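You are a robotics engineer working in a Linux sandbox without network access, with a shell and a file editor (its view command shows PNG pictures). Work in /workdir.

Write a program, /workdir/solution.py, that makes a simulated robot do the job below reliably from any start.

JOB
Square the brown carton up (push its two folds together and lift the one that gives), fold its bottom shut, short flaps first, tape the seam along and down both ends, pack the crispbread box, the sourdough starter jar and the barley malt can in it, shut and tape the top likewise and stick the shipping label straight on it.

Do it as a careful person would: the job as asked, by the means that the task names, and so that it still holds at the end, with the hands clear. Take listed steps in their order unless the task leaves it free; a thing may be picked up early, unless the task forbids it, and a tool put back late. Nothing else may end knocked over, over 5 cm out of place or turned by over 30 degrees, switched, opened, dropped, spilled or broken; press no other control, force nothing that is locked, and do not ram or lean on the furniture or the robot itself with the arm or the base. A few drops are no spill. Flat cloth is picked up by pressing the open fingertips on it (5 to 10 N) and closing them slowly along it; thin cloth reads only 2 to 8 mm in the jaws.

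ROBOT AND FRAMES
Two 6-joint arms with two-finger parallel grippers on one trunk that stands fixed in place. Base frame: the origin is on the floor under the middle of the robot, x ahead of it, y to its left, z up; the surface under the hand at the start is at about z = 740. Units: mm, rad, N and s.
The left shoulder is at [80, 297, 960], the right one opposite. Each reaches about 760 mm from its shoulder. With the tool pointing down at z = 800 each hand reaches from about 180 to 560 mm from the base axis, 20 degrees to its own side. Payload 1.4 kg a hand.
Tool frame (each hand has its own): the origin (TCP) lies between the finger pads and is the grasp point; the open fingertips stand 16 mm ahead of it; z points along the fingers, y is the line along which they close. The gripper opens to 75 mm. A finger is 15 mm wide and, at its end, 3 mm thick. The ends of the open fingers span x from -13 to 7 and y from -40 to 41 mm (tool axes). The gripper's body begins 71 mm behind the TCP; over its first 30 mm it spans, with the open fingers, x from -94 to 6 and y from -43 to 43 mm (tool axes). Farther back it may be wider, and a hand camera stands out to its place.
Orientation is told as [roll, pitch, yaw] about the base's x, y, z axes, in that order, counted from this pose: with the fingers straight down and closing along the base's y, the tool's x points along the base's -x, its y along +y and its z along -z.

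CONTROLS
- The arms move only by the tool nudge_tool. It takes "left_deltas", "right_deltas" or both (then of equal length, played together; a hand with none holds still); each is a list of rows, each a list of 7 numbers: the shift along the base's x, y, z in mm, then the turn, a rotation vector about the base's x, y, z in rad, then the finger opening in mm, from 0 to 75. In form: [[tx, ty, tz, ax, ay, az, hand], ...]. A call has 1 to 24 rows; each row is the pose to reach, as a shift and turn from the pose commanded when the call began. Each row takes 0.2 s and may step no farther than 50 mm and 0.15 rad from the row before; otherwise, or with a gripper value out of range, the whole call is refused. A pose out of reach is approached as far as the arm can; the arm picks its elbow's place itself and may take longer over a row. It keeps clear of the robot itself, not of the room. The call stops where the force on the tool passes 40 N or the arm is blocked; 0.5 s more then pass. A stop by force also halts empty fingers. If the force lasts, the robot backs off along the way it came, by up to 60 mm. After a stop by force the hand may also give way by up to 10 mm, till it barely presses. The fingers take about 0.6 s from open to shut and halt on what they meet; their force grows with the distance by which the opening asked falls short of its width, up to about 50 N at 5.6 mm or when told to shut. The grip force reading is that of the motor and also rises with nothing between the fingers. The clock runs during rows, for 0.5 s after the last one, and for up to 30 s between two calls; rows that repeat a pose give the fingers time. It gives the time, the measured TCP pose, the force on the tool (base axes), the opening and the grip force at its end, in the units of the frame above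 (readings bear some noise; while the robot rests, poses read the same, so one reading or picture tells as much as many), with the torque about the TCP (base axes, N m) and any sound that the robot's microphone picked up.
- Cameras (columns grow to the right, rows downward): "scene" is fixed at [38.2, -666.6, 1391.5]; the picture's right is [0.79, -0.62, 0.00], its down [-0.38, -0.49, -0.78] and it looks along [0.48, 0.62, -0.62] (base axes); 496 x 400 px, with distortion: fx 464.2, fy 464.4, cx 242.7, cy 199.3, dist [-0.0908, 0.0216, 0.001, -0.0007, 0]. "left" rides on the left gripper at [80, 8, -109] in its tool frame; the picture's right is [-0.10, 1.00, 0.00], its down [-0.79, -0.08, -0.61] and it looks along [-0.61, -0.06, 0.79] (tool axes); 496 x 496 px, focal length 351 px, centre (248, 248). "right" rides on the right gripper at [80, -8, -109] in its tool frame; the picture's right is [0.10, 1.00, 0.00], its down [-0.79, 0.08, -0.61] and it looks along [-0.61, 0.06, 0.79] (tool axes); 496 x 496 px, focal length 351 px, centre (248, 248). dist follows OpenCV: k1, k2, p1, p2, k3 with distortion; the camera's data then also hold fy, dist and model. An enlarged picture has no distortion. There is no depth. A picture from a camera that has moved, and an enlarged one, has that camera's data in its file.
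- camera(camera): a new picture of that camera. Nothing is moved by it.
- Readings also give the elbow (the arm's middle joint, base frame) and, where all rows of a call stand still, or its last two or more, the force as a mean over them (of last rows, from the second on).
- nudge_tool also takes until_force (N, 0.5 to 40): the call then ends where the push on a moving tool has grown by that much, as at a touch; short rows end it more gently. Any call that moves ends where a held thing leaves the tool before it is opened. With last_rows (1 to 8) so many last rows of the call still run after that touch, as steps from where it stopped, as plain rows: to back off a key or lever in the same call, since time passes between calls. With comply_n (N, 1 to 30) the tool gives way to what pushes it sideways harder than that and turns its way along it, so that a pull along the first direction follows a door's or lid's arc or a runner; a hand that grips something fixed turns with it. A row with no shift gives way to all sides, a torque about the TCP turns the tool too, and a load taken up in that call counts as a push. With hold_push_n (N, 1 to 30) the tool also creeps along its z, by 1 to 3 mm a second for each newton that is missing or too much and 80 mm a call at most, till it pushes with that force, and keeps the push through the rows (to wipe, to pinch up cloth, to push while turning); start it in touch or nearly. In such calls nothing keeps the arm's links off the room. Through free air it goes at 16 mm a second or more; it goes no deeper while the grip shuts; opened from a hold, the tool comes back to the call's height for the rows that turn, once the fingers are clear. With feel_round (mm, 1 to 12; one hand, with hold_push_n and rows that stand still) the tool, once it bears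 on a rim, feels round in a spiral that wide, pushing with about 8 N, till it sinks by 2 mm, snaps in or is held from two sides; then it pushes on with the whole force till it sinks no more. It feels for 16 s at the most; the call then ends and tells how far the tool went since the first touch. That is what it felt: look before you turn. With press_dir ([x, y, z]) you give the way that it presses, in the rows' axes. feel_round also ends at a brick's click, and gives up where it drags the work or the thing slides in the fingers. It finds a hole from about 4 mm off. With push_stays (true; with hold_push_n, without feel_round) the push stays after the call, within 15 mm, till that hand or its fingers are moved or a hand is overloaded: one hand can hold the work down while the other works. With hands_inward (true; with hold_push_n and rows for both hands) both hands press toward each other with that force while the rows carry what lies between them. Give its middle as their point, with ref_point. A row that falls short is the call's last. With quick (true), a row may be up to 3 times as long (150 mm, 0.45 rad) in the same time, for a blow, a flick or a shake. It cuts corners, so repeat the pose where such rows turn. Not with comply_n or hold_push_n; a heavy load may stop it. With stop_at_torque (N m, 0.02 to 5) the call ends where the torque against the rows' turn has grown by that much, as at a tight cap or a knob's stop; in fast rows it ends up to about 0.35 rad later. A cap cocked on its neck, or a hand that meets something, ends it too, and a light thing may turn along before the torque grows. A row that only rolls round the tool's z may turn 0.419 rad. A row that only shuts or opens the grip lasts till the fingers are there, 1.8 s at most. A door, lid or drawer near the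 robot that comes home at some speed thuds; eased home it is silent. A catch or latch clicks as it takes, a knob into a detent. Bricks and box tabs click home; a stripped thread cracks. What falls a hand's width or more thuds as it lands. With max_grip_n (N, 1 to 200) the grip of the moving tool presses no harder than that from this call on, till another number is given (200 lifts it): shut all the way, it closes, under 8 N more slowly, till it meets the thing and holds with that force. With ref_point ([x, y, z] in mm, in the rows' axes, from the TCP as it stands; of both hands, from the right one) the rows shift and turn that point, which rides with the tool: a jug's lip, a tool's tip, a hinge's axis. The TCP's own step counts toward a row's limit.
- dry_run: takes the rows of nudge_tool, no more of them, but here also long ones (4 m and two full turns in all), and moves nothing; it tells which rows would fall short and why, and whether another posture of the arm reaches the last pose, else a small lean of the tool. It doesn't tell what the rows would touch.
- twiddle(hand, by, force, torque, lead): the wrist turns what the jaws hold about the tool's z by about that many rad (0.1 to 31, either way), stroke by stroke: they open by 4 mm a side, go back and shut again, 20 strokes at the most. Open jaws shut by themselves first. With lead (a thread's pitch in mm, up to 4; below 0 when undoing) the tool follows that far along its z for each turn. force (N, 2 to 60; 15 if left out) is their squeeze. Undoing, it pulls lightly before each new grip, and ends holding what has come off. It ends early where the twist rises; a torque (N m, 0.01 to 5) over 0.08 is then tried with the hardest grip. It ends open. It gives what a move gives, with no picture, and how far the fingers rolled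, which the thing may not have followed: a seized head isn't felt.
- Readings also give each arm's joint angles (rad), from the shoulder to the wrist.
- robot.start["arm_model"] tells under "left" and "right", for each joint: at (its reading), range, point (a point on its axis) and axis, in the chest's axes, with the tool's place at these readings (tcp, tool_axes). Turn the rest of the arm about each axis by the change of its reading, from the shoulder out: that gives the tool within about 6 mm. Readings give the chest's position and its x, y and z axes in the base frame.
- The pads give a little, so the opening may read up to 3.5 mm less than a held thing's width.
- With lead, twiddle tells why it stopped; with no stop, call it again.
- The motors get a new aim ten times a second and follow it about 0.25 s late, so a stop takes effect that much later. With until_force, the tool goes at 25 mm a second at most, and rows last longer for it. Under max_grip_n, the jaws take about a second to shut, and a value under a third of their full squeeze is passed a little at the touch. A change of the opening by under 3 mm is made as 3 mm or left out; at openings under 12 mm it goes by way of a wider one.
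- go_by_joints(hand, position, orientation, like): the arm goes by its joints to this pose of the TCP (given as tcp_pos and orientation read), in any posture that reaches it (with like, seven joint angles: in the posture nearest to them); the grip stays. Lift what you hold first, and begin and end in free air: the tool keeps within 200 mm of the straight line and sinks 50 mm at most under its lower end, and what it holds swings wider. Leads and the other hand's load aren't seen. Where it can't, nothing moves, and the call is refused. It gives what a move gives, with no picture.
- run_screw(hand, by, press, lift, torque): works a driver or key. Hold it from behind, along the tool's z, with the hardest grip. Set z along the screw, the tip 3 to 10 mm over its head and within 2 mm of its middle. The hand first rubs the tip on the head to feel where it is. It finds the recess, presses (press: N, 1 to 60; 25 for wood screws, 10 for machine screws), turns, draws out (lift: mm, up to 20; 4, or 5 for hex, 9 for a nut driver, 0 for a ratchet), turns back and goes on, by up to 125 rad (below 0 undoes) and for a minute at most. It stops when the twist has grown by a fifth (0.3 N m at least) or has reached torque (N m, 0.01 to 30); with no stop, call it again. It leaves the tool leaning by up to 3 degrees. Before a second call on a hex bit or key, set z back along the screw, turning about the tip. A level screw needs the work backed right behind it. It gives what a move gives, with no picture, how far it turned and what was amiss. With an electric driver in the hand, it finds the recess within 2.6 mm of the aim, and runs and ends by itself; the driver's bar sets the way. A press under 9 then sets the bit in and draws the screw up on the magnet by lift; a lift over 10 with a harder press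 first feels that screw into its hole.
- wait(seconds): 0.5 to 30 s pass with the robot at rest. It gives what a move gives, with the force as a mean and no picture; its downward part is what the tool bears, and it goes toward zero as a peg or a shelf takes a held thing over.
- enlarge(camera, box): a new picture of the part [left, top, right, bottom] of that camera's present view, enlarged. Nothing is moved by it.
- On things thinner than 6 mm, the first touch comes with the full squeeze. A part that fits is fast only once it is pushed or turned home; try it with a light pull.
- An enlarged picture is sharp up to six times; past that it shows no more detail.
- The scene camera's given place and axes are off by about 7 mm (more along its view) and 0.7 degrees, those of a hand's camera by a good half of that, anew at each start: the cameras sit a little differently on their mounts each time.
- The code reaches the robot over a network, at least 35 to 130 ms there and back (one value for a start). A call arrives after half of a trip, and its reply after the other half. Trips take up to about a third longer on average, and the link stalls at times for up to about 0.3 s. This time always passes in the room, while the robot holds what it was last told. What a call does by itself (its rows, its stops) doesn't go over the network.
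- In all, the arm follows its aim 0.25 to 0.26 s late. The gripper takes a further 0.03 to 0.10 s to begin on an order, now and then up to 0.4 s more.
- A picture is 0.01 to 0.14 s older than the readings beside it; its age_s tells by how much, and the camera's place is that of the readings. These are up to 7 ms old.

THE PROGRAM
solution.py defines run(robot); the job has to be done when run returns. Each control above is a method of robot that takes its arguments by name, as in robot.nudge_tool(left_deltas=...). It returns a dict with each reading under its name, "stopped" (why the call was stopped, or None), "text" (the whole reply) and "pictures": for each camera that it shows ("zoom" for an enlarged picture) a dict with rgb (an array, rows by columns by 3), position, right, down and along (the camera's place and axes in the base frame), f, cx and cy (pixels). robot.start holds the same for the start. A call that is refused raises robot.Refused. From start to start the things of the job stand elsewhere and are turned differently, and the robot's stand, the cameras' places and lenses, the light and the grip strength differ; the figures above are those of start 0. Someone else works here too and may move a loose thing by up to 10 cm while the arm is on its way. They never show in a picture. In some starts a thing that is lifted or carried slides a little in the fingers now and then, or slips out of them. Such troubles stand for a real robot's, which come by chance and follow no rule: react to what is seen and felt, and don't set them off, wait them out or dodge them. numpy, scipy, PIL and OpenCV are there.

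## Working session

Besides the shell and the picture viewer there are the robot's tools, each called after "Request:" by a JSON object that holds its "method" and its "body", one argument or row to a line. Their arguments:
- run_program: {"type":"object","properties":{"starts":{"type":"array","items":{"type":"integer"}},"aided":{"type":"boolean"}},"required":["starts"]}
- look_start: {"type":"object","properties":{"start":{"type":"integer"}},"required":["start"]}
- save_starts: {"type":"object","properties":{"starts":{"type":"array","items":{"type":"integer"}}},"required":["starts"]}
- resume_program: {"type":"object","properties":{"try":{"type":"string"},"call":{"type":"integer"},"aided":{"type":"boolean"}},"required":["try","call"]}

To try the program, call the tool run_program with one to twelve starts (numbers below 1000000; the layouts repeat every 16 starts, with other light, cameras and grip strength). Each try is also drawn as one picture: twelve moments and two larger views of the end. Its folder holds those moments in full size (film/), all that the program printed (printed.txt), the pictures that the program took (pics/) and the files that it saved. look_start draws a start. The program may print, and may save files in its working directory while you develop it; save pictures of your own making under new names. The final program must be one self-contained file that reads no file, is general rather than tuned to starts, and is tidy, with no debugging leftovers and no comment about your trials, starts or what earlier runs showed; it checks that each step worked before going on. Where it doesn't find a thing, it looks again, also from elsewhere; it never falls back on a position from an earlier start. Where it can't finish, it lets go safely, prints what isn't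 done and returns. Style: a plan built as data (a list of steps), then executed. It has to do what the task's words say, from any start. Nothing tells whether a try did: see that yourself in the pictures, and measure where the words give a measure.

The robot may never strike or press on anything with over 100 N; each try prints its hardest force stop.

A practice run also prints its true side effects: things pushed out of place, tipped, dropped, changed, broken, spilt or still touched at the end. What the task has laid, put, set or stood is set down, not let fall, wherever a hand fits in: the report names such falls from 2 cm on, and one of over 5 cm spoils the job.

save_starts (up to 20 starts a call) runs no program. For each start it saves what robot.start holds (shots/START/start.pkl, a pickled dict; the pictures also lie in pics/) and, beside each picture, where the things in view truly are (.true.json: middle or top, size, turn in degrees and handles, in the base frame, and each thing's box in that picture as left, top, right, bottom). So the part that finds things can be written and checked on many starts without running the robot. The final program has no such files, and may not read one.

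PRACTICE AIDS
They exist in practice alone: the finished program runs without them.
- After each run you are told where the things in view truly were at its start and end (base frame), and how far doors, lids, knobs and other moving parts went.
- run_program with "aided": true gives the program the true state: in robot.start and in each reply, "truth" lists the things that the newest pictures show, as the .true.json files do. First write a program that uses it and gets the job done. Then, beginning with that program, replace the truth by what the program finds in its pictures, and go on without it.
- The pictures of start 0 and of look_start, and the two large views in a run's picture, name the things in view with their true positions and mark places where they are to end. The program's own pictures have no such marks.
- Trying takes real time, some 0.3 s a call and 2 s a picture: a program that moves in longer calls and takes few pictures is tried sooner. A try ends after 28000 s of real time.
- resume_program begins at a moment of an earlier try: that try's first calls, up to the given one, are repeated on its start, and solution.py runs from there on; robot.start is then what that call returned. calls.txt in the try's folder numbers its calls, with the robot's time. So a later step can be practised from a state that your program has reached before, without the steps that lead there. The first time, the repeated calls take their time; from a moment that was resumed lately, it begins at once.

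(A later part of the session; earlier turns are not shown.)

```bash
cd /workdir; sed -n '/== step 3 /,/== step 5 /p' runs/101_start17/log.txt | cut -c1-220 | head -90
```

```text
== step 3 after call 62 clock 94.0 real 145 square the carton up
[63]  l tip=[397.6 104.6 912.9] e=[0.3 0.1 3.0] eR=[-0.1 -0.5 -0.2] F=[3.4 -1.4 -1.0] gap=0.0
[63]  r tip=[392.3 -72.2 893.0] e=[1.0 0.6 1.4] eR=[0.1 -0.3 0.0] F=[5.3 3.0 0.0] gap=40.0
[67] see carton [447.8 34.2 746.1] yaw -91.8 fold 2 flaps [[0, 0, 0, 0], [0, 0, 0, 0]] | err [0.5 -0.8 -0.5] 0.1deg fold 2  m=0.92 moved 1
[68]  l tip=[451.8 226.9 747.6] e=[-1.9 -0.1 0.6] eR=[-0.2 0.3 0.4] F=[1.2 1.8 2.8] gap=0.0
[68]  r tip=[441.3 -144.8 759.8] e=[0.4 -1.3 0.4] eR=[0.2 -0.0 -0.3] F=[-0.2 -0.6 2.8] gap=40.0
[69]  l tip=[451.1 217.8 743.9] e=[-2.3 -2.2 1.9] eR=[-0.0 0.3 -0.2] F=[-0.5 6.8 2.5] gap=0.0
[69]  r tip=[441.1 -132.0 759.6] e=[-0.0 1.4 0.2] eR=[-0.1 0.0 0.1] F=[-5.3 -7.8 1.1] gap=40.6
[73]  l tip=[449.9 216.1 742.3] e=[-3.4 -3.9 0.4] eR=[0.5 0.4 -0.5] F=[1.6 21.3 3.2] gap=0.0
[73]  r tip=[440.5 -130.4 759.4] e=[-0.6 3.2 0.0] eR=[-0.4 0.1 0.2] F=[-2.5 -21.6 4.3] gap=41.5
[74]  l tip=[449.4 216.3 741.6] e=[-3.9 -3.8 -0.3] eR=[0.3 0.6 -0.0] F=[-0.3 17.4 0.8] gap=0.0
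[74]  r tip=[448.1 -112.0 832.8] e=[6.2 9.8 24.8] eR=[3.0 -2.1 0.3] F=[-3.1 -17.7 4.5] gap=40.9
[80]  l tip=[458.6 310.7 916.5] e=[2.1 0.7 6.5] eR=[0.1 -1.0 -0.1] F=[0.6 0.0 -2.0] gap=0.0
[80]  r tip=[448.3 18.2 953.7] e=[2.4 2.0 -1.8] eR=[0.1 -0.8 0.3] F=[-5.9 -1.8 -2.2] gap=40.0
[84] see carton [449.7 86.7 818.5] yaw -89.5 fold 88 flaps [[0, 0, 0, 0], [0, 0, 0, 0]] | err [-1.3 -0.5 0.2] 0.1deg fold 88  m=0.85 moved 20
== step 4 after call 84 clock 142.6 real 217 stand the carton bottom up
[85] l [386.3 173.9 982.1] Fy -0.4 r [403.3 -1.8 965.5] Fy 3.1 | on [-87.3 -63.8 163.8] [88.5 -48.5 147.2] fold 88 ex[   1 -100    0] ey[100   1   0]
[85]  l tip=[386.3 173.9 982.1] e=[-0.7 1.3 -0.1] eR=[0.3 -0.2 -0.2] F=[3.9 -0.4 2.5] gap=0.0
[85]  r tip=[403.3 -1.8 965.5] e=[1.1 0.1 1.6] eR=[-0.0 -0.3 -0.1] F=[5.5 3.1 3.1] gap=0.0
[86] l [416.5 233.9 834.2] Fy 0.6 r [420.5 -60.3 835.3] Fy 0.9 | on [-147.0 -33.0 15.9] [147.2 -31.9 17.0] fold 88 ex[   1 -100    0] ey[100   1   0]
[89] see carton [450.4 86.6 818.5] yaw -89.2 fold 88 flaps [[0, 0, 0, 0], [0, 0, 0, 0]] | err [-0.6 -0.6 0.2] 0.2deg fold 88  m=0.93 moved 1
[90] l [412.4 199.6 822.5] Fy 7.0 r [419.6 -27.4 825.8] Fy -8.3 | on [-111.1 -39.6 4.2] [115.8 -32.4 7.5] fold 88 ex[   0 -100    0] ey[100   0   0]
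[91] l [412.7 180.0 950.7] Fy 0.9 r [417.9 -4.6 955.4] Fy -3.2 | on [-56.4 -39.9 58.1] [118.1 -32.4 -2.5] fold 44 ex[ 17 -93  32] ey[ 85  -3 -53]
[92] l [455.2 91.9 950.8] Fy 3.4 r [457.9 -90.1 952.9] Fy -1.2 | on [-56.8 -39.3 56.8] [115.1 -34.6 -2.6] fold 45 ex[ 17 -94  30] ey[ 83  -2 -55]
[93] l [458.0 107.3 906.2] Fy -0.7 r [456.2 -101.3 904.9] Fy 0.1 | on [-75.3 -34.4 66.8] [122.7 -54.8 4.3] fold 59 ex[ 12 -95  28] ey[ 99   9 -13]
[94] l [462.0 146.5 911.3] Fy -1.2 r [461.9 -145.7 910.7] Fy 0.9 | on [-120.8 -15.3 95.7] [169.6 -47.7 95.0] fold 73 ex[ 11 -99   0] ey[99 11  0]
[94]  l tip=[461.6 146.4 910.6] e=[-0.2 -3.1 3.9] eR=[-1.8 -0.1 -0.2] F=[-0.8 -1.2 -2.4] gap=0.0
[94]  r tip=[461.4 -145.1 910.3] e=[-0.3 4.3 3.6] eR=[1.9 0.3 0.4] F=[-0.8 0.9 -2.8] gap=0.0
[95] l [393.5 67.6 1034.0] Fy 3.2 r [387.2 -105.1 1024.8] Fy -0.1 | on [-49.9 -92.0 218.4] [121.0 -117.4 209.1] fold 73 ex[ 11 -99   0] ey[99 11  0]
[96] l [382.3 52.7 1029.7] Fy 3.6 r [392.3 -99.5 1010.7] Fy -0.7 | on [-36.3 -104.9 214.1] [116.0 -111.7 195.1] fold 73 ex[ 11 -99   0] ey[99 11  0]
[99] see carton [489.9 28.2 815.1] yaw -83.5 fold 73 flaps [[0, 0, 0, 0], [0, 0, 0, 0]] | err [-0.6 0.0 -0.6] 0.1deg fold 73  m=0.85 moved 68
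TROUBLE 4 Trouble('the carton has not gone over') tumble:1806 < traced:2693
[99]  true [490.5 28.2 815.6] ex[ 11 -99   0] ey[99 11  0] yaw -83.7 fold 73 
Could not stand the carton bottom up: the carton has not gone over.
== recover after call 99
[100]  l tip=[384.9 51.0 1031.0] e=[2.7 -1.7 1.1] eR=[-0.1 -0.6 -0.4] F=[-5.3 3.8 -4.6] gap=75.0
[101]  l tip=[378.5 55.8 1054.8] e=[3.1 -2.0 1.5] eR=[-0.3 -0.8 -0.5] F=[-3.7 3.8 -4.8] gap=75.0
[102]  r tip=[391.9 -99.3 1009.6] e=[0.1 0.3 -0.1] eR=[0.1 -0.1 0.0] F=[0.5 -0.2 3.3] gap=75.0
[103]  r tip=[377.6 -122.8 1097.0] e=[1.8 1.8 0.2] eR=[0.1 -0.7 0.3] F=[-5.7 -0.7 -6.2] gap=75.0
[107] see carton [489.4 28.0 815.1] yaw -83.4 fold 73 flaps [[0, 0, 0, 0], [0, 0, 0, 0]] | err [-1.1 -0.2 -0.6] 0.2deg fold 73  m=0.87 moved 1
   recovered; held {} packed set()
== step 3 after call 107 clock 186.2 real 279 square the carton up
[108]  l tip=[432.9 100.3 977.4] e=[-1.0 -0.3 -1.4] eR=[0.2 0.6 -0.4] F=[-0.4 -0.6 1.9] gap=0.0
[108]  r tip=[427.5 -71.2 958.2] e=[1.5 0.4 -2.2] eR=[0.1 0.4 -0.4] F=[1.1 -0.9 1.8] gap=40.0
[112] see carton [492.1 29.0 815.2] yaw -83.5 fold 73 flaps [[0, 0, 0, 0], [0, 0, 0, 0]] | err [1.5 0.8 -0.4] 0.1deg fold 73  m=0.82 moved 3
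  !! right room -0.07 q 0.34 1.13 0.24 1.53 1.08 0.25
[117]  l tip=[470.3 251.4 916.7] e=[3.2 0.9 6.6] eR=[-0.0 -1.1 -0.2] F=[0.4 -0.7 -2.3] gap=0.0
[117]  r tip=[510.2 -35.8 963.4] e=[10.6 5.5 7.4] eR=[1.9 -4.4 0.4] F=[-5.0 -0.4 0.2] gap=40.0
  !! right room -0.04 q 0.35 1.11 0.25 1.52 1.10 0.20
[121] see carton [484.9 32.7 818.4] yaw -84.8 fold 92 flaps [[0, 0, 0, 0], [0, 0, 0, 0]] | err [-0.4 -1.4 0.1] 0.1deg fold 92  m=0.83 moved 16
   least room step 3 -0.07 r J0
== step 4 after call 121 clock 221.5 real 333 stand the carton bottom up
[122] l [432.4 118.1 985.8] Fy 0.1 r [430.1 -54.0 965.3] Fy 1.6 | on [-88.4 -45.1 167.5] [82.8 -62.8 147.0] fold 92 ex[   9 -100    0] ey[100   9   0]
[122]  l tip=[432.4 118.1 985.8] e=[0.8 -0.4 3.6] eR=[-0.0 -0.5 -0.4] F=[0.5 0.1 -1.1] gap=0.0
[122]  r tip=[430.1 -54.0 965.3] e=[1.1 -0.7 1.4] eR=[0.0 -0.6 0.0] F=[5.5 1.6 2.0] gap=0.0
[123] l [438.4 175.6 834.1] Fy -0.2 r [467.5 -118.5 836.0] Fy -0.9 | on [-145.1 -34.0 15.8] [150.4 -31.4 17.7] fold 92 ex[   9 -100    0] ey[100   9   0]
[126] see carton [485.1 32.7 818.5] yaw -84.6 fold 92 flaps [[0, 0, 0, 0], [0, 0, 0, 0]] | err [-0.1 -1.4 0.1] 0.2deg fold 92  m=0.88 moved 0
[127] l [440.9 143.1 823.1] Fy 6.1 r [461.5 -82.9 823.8] Fy -6.6 | on [-112.4 -37.4 4.8] [114.6 -35.0 5.5] fold 92 ex[   8 -100    0] ey[100   8   0]
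[128] l [444.9 142.2 944.9] Fy 6.5 r [464.2 -85.0 938.9] Fy -7.8 | on [-111.8 -42.7 12.8] [116.1 -41.1 4.6] fold 78 ex[ 12 -99  -1] ey[ 13   3 -99]
[129] l [460.5 110.7 903.5] Fy 10.1 r [463.3 -113.5 905.6] Fy -8.7 | on [-108.8 -37.5 15.4] [115.1 -39.6 4.8] fold 76 ex[   6 -100    0] ey[   0    0 -100]
[130] l [465.9 153.0 910.1] Fy -0.4 r [461.9 -150.7 907.1] Fy 0.4 | on [-150.6 -44.1 24.4] [152.3 -41.1 2.1] fold 76 ex[   6 -100    0] ey[   0    0 -100]
[130]  l tip=[465.4 149.2 910.1] e=[3.5 -0.6 3.5] eR=[-0.2 -0.6 -0.0] F=[1.5 -0.4 -2.9] gap=0.0
[130]  r tip=[462.3 -149.2 906.8] e=[0.5 0.7 0.3] eR=[-0.0 0.3 -0.1] F=[-0.7 0.4 -3.1] gap=0.0
[131] l [387.3 99.9 1009.7] Fy 0.3 r [338.6 -30.1 1012.6] Fy 5.0 | on [-102.4 -143.7 -57.3] [24.5 -146.6 -113.7] fold 76 ex[   6 -100    0] ey[   0    0 -100]
[132] l [390.4 102.8 1010.3] Fy 1.7 r [341.7 -42.4 1012.8] Fy 2.4 | on [-105.1 -144.3 -54.0] [36.9 -146.8 -111.3] fold 76 ex[   6 -100    0] ey[   0    0 -100]
[135] see carton [451.4 0.4 865.7] yaw -86.8 fold 75 flaps [[52, 0, 0, 0], [0, 0, 0, 0]] | err [0.7 -0.8 -0.3] 0.2deg fold 76  m=0.90 moved 4
   least room step 4 0.11 l J4
== step 5 after call 135 clock 255.6 real 382 fold the short bottom flaps
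```

```bash
cd /workdir; for r in 101_start16 100_start27 100_start30; do echo "## $r"; sed -n '/== step 4 /,/== step 5 /p' runs/$r/log.txt | grep -E "\| on|see carton" | cut -c1-190; done; echo; grep -E "see carton|== step" runs/101_start17/log.txt | sed -n '/step 5 /,$p' | cut -c1-170 | head -50
```

```text
## 101_start16
[133] l [398.2 169.8 984.3] Fy -0.6 r [412.5 -5.4 962.8] Fy 2.4 | on [-86.4 -68.8 166.0] [88.8 -54.5 144.6] fold 88 ex[   0 -100    0] ey[100   0   0]
[134] l [435.2 230.7 835.9] Fy -0.4 r [432.5 -65.6 833.3] Fy 0.2 | on [-147.3 -31.8 17.6] [148.9 -34.5 15.1] fold 88 ex[   0 -100    0] ey[100   0   0]
[137] see carton [466.8 83.3 818.5] yaw -90.1 fold 89 flaps [[0, 0, 0, 0], [0, 0, 0, 0]] | err [-0.2 -0.1 0.2] 0.1deg fold 88  m=0.93 moved 1
[138] l [432.5 196.2 823.2] Fy 6.3 r [433.5 -30.0 826.5] Fy -7.2 | on [-111.9 -36.5 4.9] [114.3 -35.5 8.3] fold 88 ex[   0 -100    0] ey[100   0   0]
[139] l [436.7 197.8 941.2] Fy 7.2 r [437.2 -30.4 943.4] Fy -8.6 | on [-113.5 -44.3 7.7] [114.7 -42.0 13.3] fold 89 ex[  -2 -100    2] ey[-13  -2 -99]
[140] l [464.5 114.8 935.9] Fy 8.8 r [461.4 -112.3 936.7] Fy -8.1 | on [-113.0 -43.4 8.6] [114.1 -39.3 12.7] fold 89 ex[  -3 -100    2] ey[-11  -2 -99]
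[141] l [464.2 116.9 906.4] Fy 1.2 r [455.5 -114.4 903.8] Fy -2.1 | on [-116.2 -40.4 6.7] [115.2 -37.8 11.9] fold 89 ex[  -6 -100    0] ey[   0    0 -100]
[142] l [461.6 149.7 905.1] Fy -0.6 r [463.0 -147.9 909.5] Fy 0.8 | on [-148.5 -39.1 3.7] [148.6 -43.5 20.0] fold 89 ex[  -5 -100    0] ey[   0    0 -100]
[143] l [389.7 70.7 1030.8] Fy 3.2 r [385.1 -106.8 1022.0] Fy -1.9 | on [-66.0 -164.8 -64.1] [111.5 -156.0 -59.9] fold 89 ex[  -5 -100    0] ey[   0    0 -100]
[144] l [382.2 53.8 1028.7] Fy 3.5 r [390.4 -100.3 1008.1] Fy -0.6 | on [-48.8 -162.7 -70.8] [104.7 -142.1 -54.9] fold 89 ex[  -5 -100    0] ey[   0    0 -100]
[147] see carton [450.0 2.3 865.7] yaw -93.2 fold 88 flaps [[0, 0, 0, 0], [0, 0, 0, 0]] | err [-0.4 0.7 -0.3] 0.3deg fold 89  m=0.86 moved 5
## 100_start27
[127] l [382.0 153.5 984.9] Fy -1.7 r [391.1 -26.2 963.6] Fy 2.0 | on [-90.7 -59.6 166.6] [89.2 -61.2 145.3] fold 88 ex[   6 -100    0] ey[100   6   0]
[128] l [405.9 211.0 836.2] Fy -1.5 r [422.8 -84.2 834.0] Fy 0.4 | on [-146.7 -32.2 17.9] [148.9 -33.0 15.7] fold 88 ex[   6 -100    0] ey[100   6   0]
[131] see carton [446.0 65.8 818.5] yaw -86.3 fold 88 flaps [[0, 0, 0, 0], [0, 0, 0, 0]] | err [-0.8 -0.7 0.2] 0.3deg fold 88  m=0.72 moved 1
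[132] l [403.3 177.5 823.2] Fy 5.7 r [422.8 -47.8 829.1] Fy -7.0 | on [-111.6 -37.9 4.9] [114.4 -32.0 10.8] fold 88 ex[   6 -100    0] ey[100   6   0]
[133] l [408.3 177.7 942.3] Fy 6.1 r [423.3 -50.8 942.6] Fy -8.3 | on [-113.3 -41.2 10.4] [115.6 -37.2 13.7] fold 88 ex[   5 -100    2] ey[ 13  -1 -99]
[134] l [461.9 113.1 931.9] Fy 9.2 r [461.1 -111.9 931.1] Fy -7.6 | on [-110.6 -40.7 11.0] [114.3 -35.5 14.4] fold 88 ex[  -2 -100    2] ey[ 10  -2 -99]
[135] l [460.7 117.1 903.3] Fy 1.4 r [457.8 -114.6 900.6] Fy -1.1 | on [-115.8 -37.3 11.0] [116.0 -34.6 12.7] fold 88 ex[  -2 -100    0] ey[   0    0 -100]
[136] l [462.8 150.6 906.8] Fy 0.2 r [462.4 -148.7 909.7] Fy 0.2 | on [-149.2 -40.8 13.4] [150.0 -43.7 19.0] fold 88 ex[  -2 -100    0] ey[   0    0 -100]
[137] l [389.2 71.4 1030.6] Fy 4.3 r [387.0 -105.2 1022.7] Fy -0.2 | on [-68.5 -164.6 -58.6] [108.1 -156.7 -57.2] fold 88 ex[  -2 -100    0] ey[   0    0 -100]
[138] l [380.8 54.3 1028.8] Fy 5.0 r [390.7 -100.4 1009.8] Fy -1.1 | on [-51.3 -162.8 -66.6] [103.1 -143.8 -53.6] fold 88 ex[  -2 -100    0] ey[   0    0 -100]
[141] see carton [445.8 1.2 865.7] yaw -90.9 fold 87 flaps [[0, 0, 0, 0], [0, 0, 0, 0]] | err [-0.6 -0.5 -0.3] 0.2deg fold 88  m=0.84 moved 9
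## 100_start30
[188] l [390.1 116.7 982.0] Fy -1.5 r [391.6 -63.1 964.7] Fy 1.8 | on [-91.6 -58.1 163.7] [88.1 -62.0 146.4] fold 88 ex[   3 -100    0] ey[100   3   0]
[189] l [413.3 172.7 835.1] Fy 1.4 r [421.9 -119.8 833.6] Fy -1.0 | on [-146.9 -33.2 16.7] [145.8 -33.4 15.3] fold 88 ex[   3 -100    0] ey[100   3   0]
[190] l [414.0 173.1 835.2] Fy 0.6 r [422.7 -119.2 834.3] Fy 0.1 | on [-147.3 -32.6 16.9] [145.2 -32.6 16.0] fold 88 ex[   3 -100    0] ey[100   3   0]
[193] see carton [451.0 27.7 818.5] yaw -88.5 fold 88 flaps [[0, 0, 0, 0], [0, 0, 0, 0]] | err [0.1 0.8 0.2] 0.2deg fold 88  m=0.88 moved 1
[194] l [414.7 141.6 823.0] Fy 7.0 r [421.5 -87.8 823.0] Fy -8.1 | on [-116.9 -33.5 4.7] [112.5 -35.9 4.7] fold 88 ex[   4 -100    0] ey[100   4   0]
[195] l [416.2 141.8 940.0] Fy 7.8 r [422.0 -88.9 940.1] Fy -8.2 | on [-115.6 -42.1 9.1] [115.1 -42.8 7.8] fold 80 ex[   3 -100    0] ey[-10   0 -99]
[196] l [460.3 112.9 907.0] Fy 10.1 r [461.8 -114.1 906.9] Fy -8.4 | on [-114.2 -40.0 10.3] [112.8 -39.9 7.2] fold 79 ex[   2 -100    0] ey[   0    0 -100]
[197] l [460.9 117.0 903.8] Fy 1.5 r [459.2 -115.9 902.9] Fy -1.4 | on [-117.7 -37.8 10.9] [115.1 -36.9 4.5] fold 79 ex[   2 -100    0] ey[   0    0 -100]
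[198] l [462.3 149.3 906.8] Fy -0.7 r [462.3 -149.6 908.5] Fy 0.2 | on [-150.6 -40.8 15.5] [148.2 -42.5 6.6] fold 79 ex[   3 -100    0] ey[   0    0 -100]
[199] l [340.6 34.8 1012.7] Fy -2.3 r [392.2 -98.5 1009.8] Fy -0.2 | on [-39.8 -146.7 -109.5] [95.0 -143.8 -61.9] fold 79 ex[   3 -100    0] ey[   0    0 -100]
[200] l [339.2 40.1 1012.1] Fy -3.7 r [394.0 -101.4 1008.2] Fy -0.6 | on [-45.2 -146.1 -110.8] [98.0 -142.2 -60.3] fold 79 ex[   3 -100    0] ey[   0    0 -100]
[203] see carton [451.1 0.9 865.7] yaw -88.4 fold 79 flaps [[0, 0, 0, 0], [0, 0, 0, 0]] | err [-0.2 2.6 -0.3] 0.1deg fold 79  m=0.91 moved 4

== step 5 after call 135 clock 255.6 real 382 fold the short bottom flaps
[140] see carton [451.6 0.3 865.7] yaw -86.9 fold 76 flaps [[52, 0, -1, 0], [0, 0, 0, 0]] | err [1.0 -0.9 -0.3] 0.3deg fold 76  m=0.88 moved 0
[151] see carton [455.9 4.6 865.7] yaw -93.7 fold 87 flaps [[-1, 92, -2, 92], [0, 0, 0, 0]] | err [-0.7 0.6 -0.3] 0.3deg fold 87 lb=103 rb=103 m=0.89 moved 6
== step 6 after call 151 clock 282.7 real 430 fold the long bottom flaps
[156] see carton [455.5 4.0 865.7] yaw -93.7 fold 87 flaps [[-1, 92, -2, 92], [0, 0, 0, 0]] | err [-1.2 0.0 -0.3] 0.2deg fold 87 lb=103 rb=103 m=0.98 moved 1
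[162] see carton [449.8 33.8 865.7] yaw -146.7 fold 87 flaps [[-1, 92, -2, 92], [0, 0, 0, 0]] | err [-1.1 -0.2 -0.3] 0.1deg fold 87 lb=98 rb=98 m=0.91 moved 0
[167] see carton [449.7 34.3 865.7] yaw -146.9 fold 88 flaps [[-1, 92, -2, 92], [0, 0, 0, 0]] | err [-1.2 0.3 -0.3] 0.1deg fold 87 lb=98 rb=98 m=0.93 moved 0
[186] see carton [446.6 32.5 865.7] yaw -149.3 fold 87 flaps [[52, 92, 54, 92], [0, 0, 0, 0]] | err [-0.2 -0.2 -0.3] 0.1deg fold 87 bb=53 fb=52 lb=98 rb=97 m=0.90 moved 4
== step 7 after call 186 clock 338.6 real 528 fetch the tape gun for the bottom
== step 8 after call 215 clock 384.5 real 614 tape the bottom
[219] see carton [446.0 31.7 865.7] yaw -149.3 fold 88 flaps [[52, 92, 53, 92], [0, 0, 0, 0]] | err [-0.8 -1.0 -0.3] 0.1deg fold 87 bb=53 fb=52 lb=98 rb=97 m=0.92 moved 1
== step 9 after call 262 clock 463.8 real 813 put the tape gun back after the bottom
== step 10 after call 289 clock 508.2 real 931 check the tape on the bottom
[293] see carton [445.9 33.8 865.7] yaw -149.7 fold 88 flaps [[90, 90, 90, 90], [0, 0, 0, 0]] | err [0.1 0.2 -0.3] 0.3deg fold 87 bb=90 fb=90 lb=98 rb=97 m=0.83 moved 2
== step 11 after call 293 clock 513.2 real 943 stand the carton upright
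[298] see carton [446.0 32.7 865.7] yaw -149.5 fold 88 flaps [[90, 90, 90, 90], [0, 0, 0, 0]] | err [0.2 -1.0 -0.3] 0.1deg fold 87 bb=90 fb=90 lb=98 rb=97? m=0.76 moved 1
[308] see carton [425.4 1.6 792.5] yaw 0.0 fold 87 flaps [[90, 90, 90, 90], [0, 0, 0, 0]] | err [-0.2 -0.1 0.5] 0.0deg fold 87 bb=90 fb=90 lb=96 rb=97? m=0.92 moved 30
== step 12 after call 308 clock 547.9 real 1020 pack the jar
[313] see carton [424.6 1.0 792.5] yaw 0.2 fold 88 flaps [[90, 90, 90, 90], [0, 0, 0, 0]] | err [-1.0 -0.6 0.5] 0.2deg fold 87 bb=90 fb=90 lb=96 rb=96 m=0.96 moved 1
[320] see carton [451.6 35.9 792.5] yaw 31.7 fold 88 flaps [[90, 90, 90, 90], [0, 0, 0, 0]] | err [0.1 -0.4 0.5] 0.2deg fold 87 bb=90 fb=90 lb=95 rb=95? m=0.88 moved 3
[333] see carton [451.7 35.6 792.5] yaw 31.7 fold 88 flaps [[90, 90, 90, 90], [0, 0, 0, 0]] | err [0.1 -0.7 0.5] 0.3deg fold 87 bb=90 fb=90 lb=95? rb=95 m=0.89 moved 0
== step 13 after call 341 clock 622.3 real 1159 pack the can
[353] see carton [451.6 35.4 792.5] yaw 31.7 fold 87 flaps [[90, 90, 90, 90], [0, 0, 0, 0]] | err [0.1 -0.8 0.5] 0.3deg fold 87 bb=90 fb=90 lb=95? rb=90 m=0.89 moved 0
== step 14 after call 359 clock 658.6 real 1228 pack the crispbread
[371] see carton [452.4 35.1 792.5] yaw 31.7 fold 88 flaps [[90, 90, 90, 90], [0, 0, 0, 0]] | err [-0.1 -1.2 0.5] 0.2deg fold 87 bb=90 fb=90? lb=95 rb=90? m=0.76 moved 1
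== step 15 after call 377 clock 693.1 real 1298 fold the top flaps
[382] see carton [452.1 34.9 792.5] yaw 31.6 fold 88 flaps [[90, 90, 90, 90], [0, 0, 0, 0]] | err [-0.4 -1.4 0.5] 0.3deg fold 87 bb=90? fb=90? lb=95 rb=90 m=0.89 moved 0
[428] see carton [450.8 36.4 792.5] yaw 32.5 fold 88 flaps [[90, 90, 90, 90], [49, 92, 54, 92]] | err [-0.8 -0.9 0.5] 0.5deg fold 87 bb=90 bt=53 fb=90? ft=48 lb=95 lt=94 
== step 15 after call 428 clock 772.6 real 1478 fold the top flaps
== step 16 after call 428 clock 772.6 real 1478 fetch the tape gun for the top
== step 17 after call 458 clock 820.9 real 1573 tape the top
[462] see carton [450.5 35.9 792.5] yaw 32.3 fold 87 flaps [[90, 90, 90, 90], [48, 92, 53, 92]] | err [-1.1 -1.4 0.5] 0.3deg fold 87 bb=90 bt=53 fb=90? ft=48 lb=95 lt=94 
== step 18 after call 508 clock 903.2 real 1799 put the tape gun back after the top
== step 19 after call 535 clock 947.4 real 1892 check the tape on the top
[539] see carton [450.8 36.4 792.5] yaw 32.4 fold 87 flaps [[90, 90, 90, 90], [90, 90, 90, 90]] | err [-0.9 -0.9 0.5] 0.4deg fold 88 bb=90 bt=90 fb=90? ft=90 lb=95 lt=94 
== step 20 after call 539 clock 953.0 real 1902 lay the label on the carton
[549] see carton [450.4 36.6 792.5] yaw 32.0 fold 87 flaps [[90, 90, 90, 90], [90, 90, 90, 90]] | err [-1.3 -0.8 0.5] 0.1deg fold 88 bb=90 bt=90 fb=90? ft=90 lb=95 lt=94 
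== step 21 after call 560 clock 996.2 real 2002 press the label down
[565] see carton [450.2 36.1 792.5] yaw 32.4 fold 87 flaps [[90, 90, 90, 90], [90, 90, 90, 90]] | err [-0.4 -1.1 0.5] 0.5deg fold 87 bb=90 bt=90 fb=90? ft=90 lb=94 lt=94 
[573] see carton [450.2 36.0 792.5] yaw 32.0 fold 87 flaps [[90, 90, 90, 90], [90, 90, 90, 90]] | err [-0.3 -1.3 0.5] 0.1deg fold 87 bb=90 bt=90 fb=90? ft=90 lb=94 lt=94 
[585] see carton [450.1 36.0 792.5] yaw 32.3 fold 87 flaps [[90, 90, 90, 90], [90, 90, 90, 90]] | err [-0.4 -1.3 0.5] 0.3deg fold 87 bb=90 bt=90 fb=90? ft=90 lb=94 lt=94 
== step 22 after call 588 clock 1065.6 real 2139 clear the hands
== step 23 after call 589 clock 1071.0 real 2144 END
```

```bash
cd /workdir; cat src/75_flaps.py; sed -n '/== step 15 /,/== step 16 /p' runs/101_start17/log.txt | cut -c1-200
```

```text
# ---------------------------------------------------------------- folding the flaps

# How far a flap is folded in, how far from its hinge it is pushed, and how hard.
LONG_FOLD = ((3, 66, 3), (15, 65, 5.5), (30, 63, 6), (45, 60, 6.5), (60, 56, 7.5), (75, 52, 9), (91, 50, 13))
SHORT_FOLD = ((10, 58, 3), (30, 57, 4), (50, 56, 4.5), (70, 55, 5), (90, 55, 5.5), (107, 55, 5.5))
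PINCHED = 10.0


def on_flap(hinge, R, fold, radius, force=0.0, out=0.0, gap=0, local=TIP, pace=8, rest=0):
    """The Way that has a fingertip on the outside of a flap, or `out` from it."""
    outward = vec(-cos(fold), 0, sin(fold))
    point = hinge(radius * vec(sin(fold), 0, cos(fold)) + (CARD / 2 + 3 + out) * outward)
    return Way(placed(point, R, local), gap, -force * hinge.R @ outward, local, pace, rest)


def pinching(carton, wall, yaw):
    """Ways in which one finger folds a short flap in, the jaws press it back against its wall, and they leave it."""
    hinge = carton.hinge(carton.upper_end, wall)
    yaw += wrap(bearing(hinge.R[:, 1]) - yaw, 180)
    hinge, R = hinge.shifted(-25 * heading(yaw)), down(yaw, 10)
    inner = np.sign(R[:, 1] @ hinge.R[:, 0]) * Y

    def way(fold, radius=55, force=0.0, gap=62, lean=10, **more):
        return on_flap(hinge, down(yaw, lean), fold, radius, force, gap=gap, local=TIP + (gap / 2 + 1.5) * inner, **more)

    folding = [way(0, 100, out=20, lean=20), way(0, 60, out=12, pace=15)] + [way(*station) for station in SHORT_FOLD]
    pressing = [way(124, force=5, gap=58), way(140, force=3.5, gap=48), way(155, force=2, gap=38), way(167, gap=26),
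                Way(placed(hinge((3.5, 0, -52)), R), 16, pace=8)]
    leaving = [way(167, gap=26, rest=2), way(155, gap=38), way(140, gap=50), way(124), way(100), way(90, out=90, lean=20, pace=25)]
    return folding, pressing, leaving


def together(**ways):
    """Stages out of a list of Ways for each hand."""
    return [dict(zip(ways, stage)) for stage in zip(*ways.values())]


def crease(bench, pinches):
    """Hands that have folded short flaps in press them right back, so that they stay down."""
    arms = bench.arms
    arms.run(*together(**{hand: pressing for hand, (_, pressing, _) in pinches.items()}))
    arms.grip(pinches, 0, PINCHED)
    gaps = [arms.opening(hand) for hand in pinches]
    arms.run(*together(**{hand: leaving for hand, (_, _, leaving) in pinches.items()}))
    if max(abs(gap - PINCHED) for gap in gaps) > 4:
        raise Trouble('the fingers have not pinched the short flap against its wall')


def fold_short_flaps(bench):
    def pinches(carton):
        return {hand: pinching(carton, carton.facing(s * Y), 0) for hand, s in SIDE.items()}

    bring_round(bench, 90)
    bench.arms.run(*approach(bench, lambda carton: together(**{hand: ways[0] for hand, ways in pinches(carton).items()}))[1:])
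    crease(bench, pinches(bench.carton))
    bench.inspect(bench.carton.with_flaps(SHORT_WALLS, CREASED).doubting(fold=5))


def long_wall(carton, hand):
    """The long wall on the hand's own side."""
    return carton.facing(SIDE[hand] * heading(SEAM + 90))


def on_long_flap(carton, hand, fold, radius, force=0.0, side=None, lean=None, **more):
    """The Way that has a closed fingertip on the long flap of the hand's own side."""
    hinge = carton.hinge(carton.upper_end, long_wall(carton, hand))
    side = np.interp(fold, (45, 90), (8, 25)) if side is None else side
    R = down(SEAM, lean or {'left': 27, 'right': 42}[hand], -SIDE[hand] * side)
    return on_flap(hinge.shifted(-25 * heading(SEAM)), R, fold, radius, force, **more)


def long_folding(carton, hand):
    """Ways that fold that flap down from where it stands."""
    start = carton.upper_flaps[long_wall(carton, hand)]
    start *= start > 12
    return [on_long_flap(carton, hand, start, 75, out=25), on_long_flap(carton, hand, start, 66, out=8, pace=12),
            *[on_long_flap(carton, hand, fold, radius, force * min(1.0, (fold - start) / (start + 1)))
              for fold, radius, force in LONG_FOLD if fold > start]]


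def feels_down(bench, hand, fold):
    """Whether the fingertip is where it would be on its long flap, folded that far at least."""
    carton = bench.carton
    inward, _, up = carton.hinge(carton.upper_end, long_wall(carton, hand)).inv()(bench.arms.tip(hand))
    return 30 < math.hypot(inward, up) < FLAP and fold < math.degrees(math.atan2(inward, up + 5)) + 10 < 108


def check_down(bench, hand, fold=78):
    if not feels_down(bench, hand, fold):
        raise Trouble(f'the {hand} long flap does not go down')


def bracing(pin, pushes):
    """Ways in which a fingertip that pins the carton down also takes up most of the other hand's pushes."""
    return [Way(pin.pose, pin.gap, pin.force - 0.8 * level(push.force, 0), pin.at) for push in pushes]


def fold_second_long_flap(bench, hand):
    """The other fingertip keeps its flap and the carton down while this hand folds; then both leave."""
    arms, carton, other = bench.arms, bench.carton, OTHER[hand]
    pushes, pin = long_folding(carton, hand), on_long_flap(carton, other, 91, 48, 24, lean=30)
    arms.run(*together(**{hand: pushes, other: bracing(pin, pushes)})[1:])
    check_down(bench, hand)
    arms.run(*[{each: on_long_flap(carton, each, fold, radius, force, 25, 30, out=out) for each in HANDS}
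               for fold, radius, force, out in ((88, 50, 6, 0), (70, 50, 3, 0), (55, 52, 0, 0), (45, 55, 0, 10), (35, 65, 0, 40))])
    loose = [(carton.upper_end, wall) for wall in LONG_WALLS]
    if bench.inspect(carton.with_flaps(LONG_WALLS, SPRUNG).doubting(3, loose)).upper_flaps[LONG_WALLS].min() < 35:
        raise Trouble('the long flaps do not stay folded')


def fold_long_flaps(bench):
    """One after the other; for the first, the other fingertip backs the carton low on its own flap."""
    bring_round(bench)
    standing = [hand for hand in HANDS if bench.carton.upper_flaps[long_wall(bench.carton, hand)] < 35]
    if not standing:
        return
    first, second = OTHER[standing[0]], standing[0]

    def stages(carton):
        pushes = long_folding(carton, first)
        stops = [on_long_flap(carton, second, 0, 75, 0, 33, out=25), on_long_flap(carton, second, 0, 30, 0, 33, out=8, pace=12)]
        stops += [on_long_flap(carton, second, 2, 30, norm(push.force[:2]), 33) for push in pushes[2:]]
        return together(**{first: pushes, second: stops})

    bench.arms.run(*approach(bench, stages)[1:], {second: on_long_flap(bench.carton, second, 0, 35, 0, 33, out=12)})
    check_down(bench, first)
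    fold_second_long_flap(bench, second)


def on_far_flap(carton, fold, radius=55, force=0.0, lean=26, **more):
    """The Way that has a left fingertip on the far short flap, left of where the right long flap lands."""
    hinge = carton.hinge(TOP, carton.facing(heading(SEAM))).shifted(15 * heading(SEAM + 90))
    return on_flap(hinge, down(SEAM - 90, lean, 8), fold, radius, force, gap=70, local=TIP - 36.5 * Y, **more)


def fold_top_flaps(bench):
    """The goods leave room to crease only the near short flap; the left hand keeps the far one down for the long flap."""
    arms = bench.arms

    def near(carton):
        return pinching(carton, carton.facing(-heading(SEAM)), SEAM + 90)

    def folding(carton):
        far = [on_far_flap(carton, 0, 100, lean=35, out=20), on_far_flap(carton, 0, 60, out=12, pace=15)]
        return together(right=near(carton)[0], left=far + [on_far_flap(carton, *station) for station in SHORT_FOLD])

    if bench.carton.upper_flaps[LONG_WALLS].max() > 20:
        fold_long_flaps(bench)
        return
    bring_round(bench)
    arms.run(*approach(bench, folding)[1:])
    pin = on_far_flap(bench.carton, 100, 55, 24)
    arms.run({'left': pin})
    crease(bench, {'right': near(bench.carton)})
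    carton = bench.put(bench.carton.with_flaps(SHORT_WALLS, CREASED))
    ways = long_folding(carton, 'right')
    bench.go({'right': ways[0]})
    arms.run(*together(right=ways, left=bracing(pin, ways))[1:-2])
    for push in [on_long_flap(carton, 'right', 60, 56, force) for force in (10, 13)]:
        if not feels_down(bench, 'right', 57):
            arms.run(*together(right=[push], left=bracing(pin, [push])))
    check_down(bench, 'right', 55)
    arms.run({'left': Way(pin.pose)}, {'left': Way(pin.pose.shifted(60 * heading(SEAM + 20) + 75 * Z), pace=15)})
    arms.run(*together(right=ways[-2:]))
    check_down(bench, 'right')
    bench.go({'left': long_folding(bench.put(carton.with_flaps(long_wall(carton, 'right'), 90)), 'left')[0]})
    fold_second_long_flap(bench, 'left')
== step 15 after call 377 clock 693.1 real 1298 fold the top flaps
[378]  r tip=[271.1 -275.9 984.7] e=[-3.4 -1.3 -0.6] eR=[0.2 0.1 -0.0] F=[0.8 0.6 1.3] gap=62.0
[382] see carton [452.1 34.9 792.5] yaw 31.6 fold 88 flaps [[90, 90, 90, 90], [0, 0, 0, 0]] | err [-0.4 -1.4 0.5] 0.3deg fold 87 bb=90? fb=90? lb=95 rb=90 m=0.89 moved 0
    goods crispbread box [-9.0 1.8 29.0] [444.0, 33.0, 777.0] y-59.0 t0
    goods sourdough starter jar [77.5 42.1 35.0] [496.0, 113.0, 783.0] y158.0 t0
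    goods barley malt can [51.4 -20.5 34.0] [507.0, 46.0, 782.0] y-27.0 t0
[383]  l tip=[524.3 99.5 834.7] e=[0.5 1.9 2.2] eR=[0.0 -0.1 0.6] F=[-0.5 0.3 8.5] gap=70.2
[383]  r tip=[385.1 -36.0 821.2] e=[-3.4 -2.9 -6.7] eR=[-0.9 0.4 0.6] F=[0.4 2.6 3.7] gap=62.2
[388]  l tip=[524.9 99.8 835.6] e=[1.7 2.5 -3.5] eR=[1.5 -0.8 0.7] F=[-4.5 -2.0 16.4] gap=70.3
[389]  r tip=[376.0 -41.6 793.5] e=[2.1 1.2 6.1] eR=[0.1 -0.7 0.1] F=[-0.1 -1.9 1.0] gap=16.1
[390]  r tip=[373.9 -42.3 793.6] e=[0.2 0.6 6.2] eR=[-0.3 -0.3 0.7] F=[-2.5 -3.1 0.9] gap=8.8
[392]  r tip=[389.1 -32.6 935.3] e=[-0.4 -0.3 1.1] eR=[-0.0 -0.0 0.3] F=[-5.6 -3.0 -0.2] gap=0.0
[397]  l tip=[527.2 101.6 836.4] e=[3.9 3.9 -2.6] eR=[2.5 -1.3 1.1] F=[-4.6 -1.1 16.6] gap=70.2
[397]  r tip=[443.6 1.8 874.2] e=[-5.1 4.8 -1.1] eR=[0.4 0.5 1.0] F=[2.5 -0.5 6.7] gap=0.0
[402]  l tip=[562.9 142.3 918.3] e=[2.8 -1.9 4.0] eR=[-0.3 -1.2 -0.2] F=[-8.5 1.8 -1.7] gap=70.2
[404]  r tip=[451.7 -0.0 851.5] e=[4.4 -0.1 4.3] eR=[-0.0 -1.3 -0.8] F=[-3.1 -1.2 13.6] gap=0.0
[405]  l tip=[559.6 142.9 915.1] e=[-0.2 -1.3 0.9] eR=[-0.1 -0.2 -0.5] F=[-7.3 0.8 -2.1] gap=0.0
  [407] >> stopped in row 3 (right hand): the arm was blocked (hand on something outside); the commanded pose is now the measured one
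  [417] >> stopped in row 1 (right hand): the arm was blocked (hand on something outside); the commanded pose is now the measured one
[417]  l tip=[416.9 38.5 848.3] e=[0.0 0.0 0.0] eR=[0.0 0.0 0.0] F=[-2.0 2.6 3.7] gap=0.0
[417]  r tip=[459.9 2.0 849.1] e=[0.0 0.0 0.0] eR=[0.0 0.0 0.0] F=[0.2 -0.8 4.3] gap=0.0
TROUBLE 15 Trouble('stopped in row 1 (right hand): the arm was blocked (hand on something outside)') after_stop:493 < run:477 < run_stages:2607 < fold_second_long_flap:1965 < fold_top_flaps:2030
[417]  true [451.5 37.3 792.0] ex[85 53  0] ey[  0   0 100] yaw 31.9 fold 87 bbf=90 btf=90 fbf=90 ftf=90 lbf=95 ltf=94 rbf=90 rtf=90
Could not fold the top flaps: stopped in row 1 (right hand): the arm was blocked (hand on something outside).
== recover after call 417
[418]  l tip=[416.8 38.2 848.7] e=[-0.1 -0.3 0.4] eR=[0.0 -0.0 0.0] F=[-2.1 0.8 2.2] gap=0.0
[419]  l tip=[383.4 45.6 932.9] e=[0.4 -0.5 0.5] eR=[-0.2 -0.2 0.2] F=[1.0 1.3 -2.5] gap=0.0
[420]  r tip=[460.1 2.5 849.9] e=[0.3 -0.0 0.2] eR=[0.0 -0.1 -0.0] F=[-4.2 -2.1 1.7] gap=0.0
[421]  r tip=[442.8 -38.2 923.1] e=[-5.0 -4.7 -7.9] eR=[-1.5 0.7 -0.0] F=[-0.6 0.9 -2.6] gap=0.0
[428] see carton [450.8 36.4 792.5] yaw 32.5 fold 88 flaps [[90, 90, 90, 90], [49, 92, 54, 92]] | err [-0.8 -0.9 0.5] 0.5deg fold 87 bb=90 bt=53 fb=90? ft=48 lb=95 lt=94 rb=90? rt=89 m=0.97 moved 2
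   recovered; held {} packed {'barley malt can', 'sourdough starter jar', 'crispbread box'}
== step 15 after call 428 clock 772.6 real 1478 fold the top flaps
== step 16 after call 428 clock 772.6 real 1478 fetch the tape gun for the top
```

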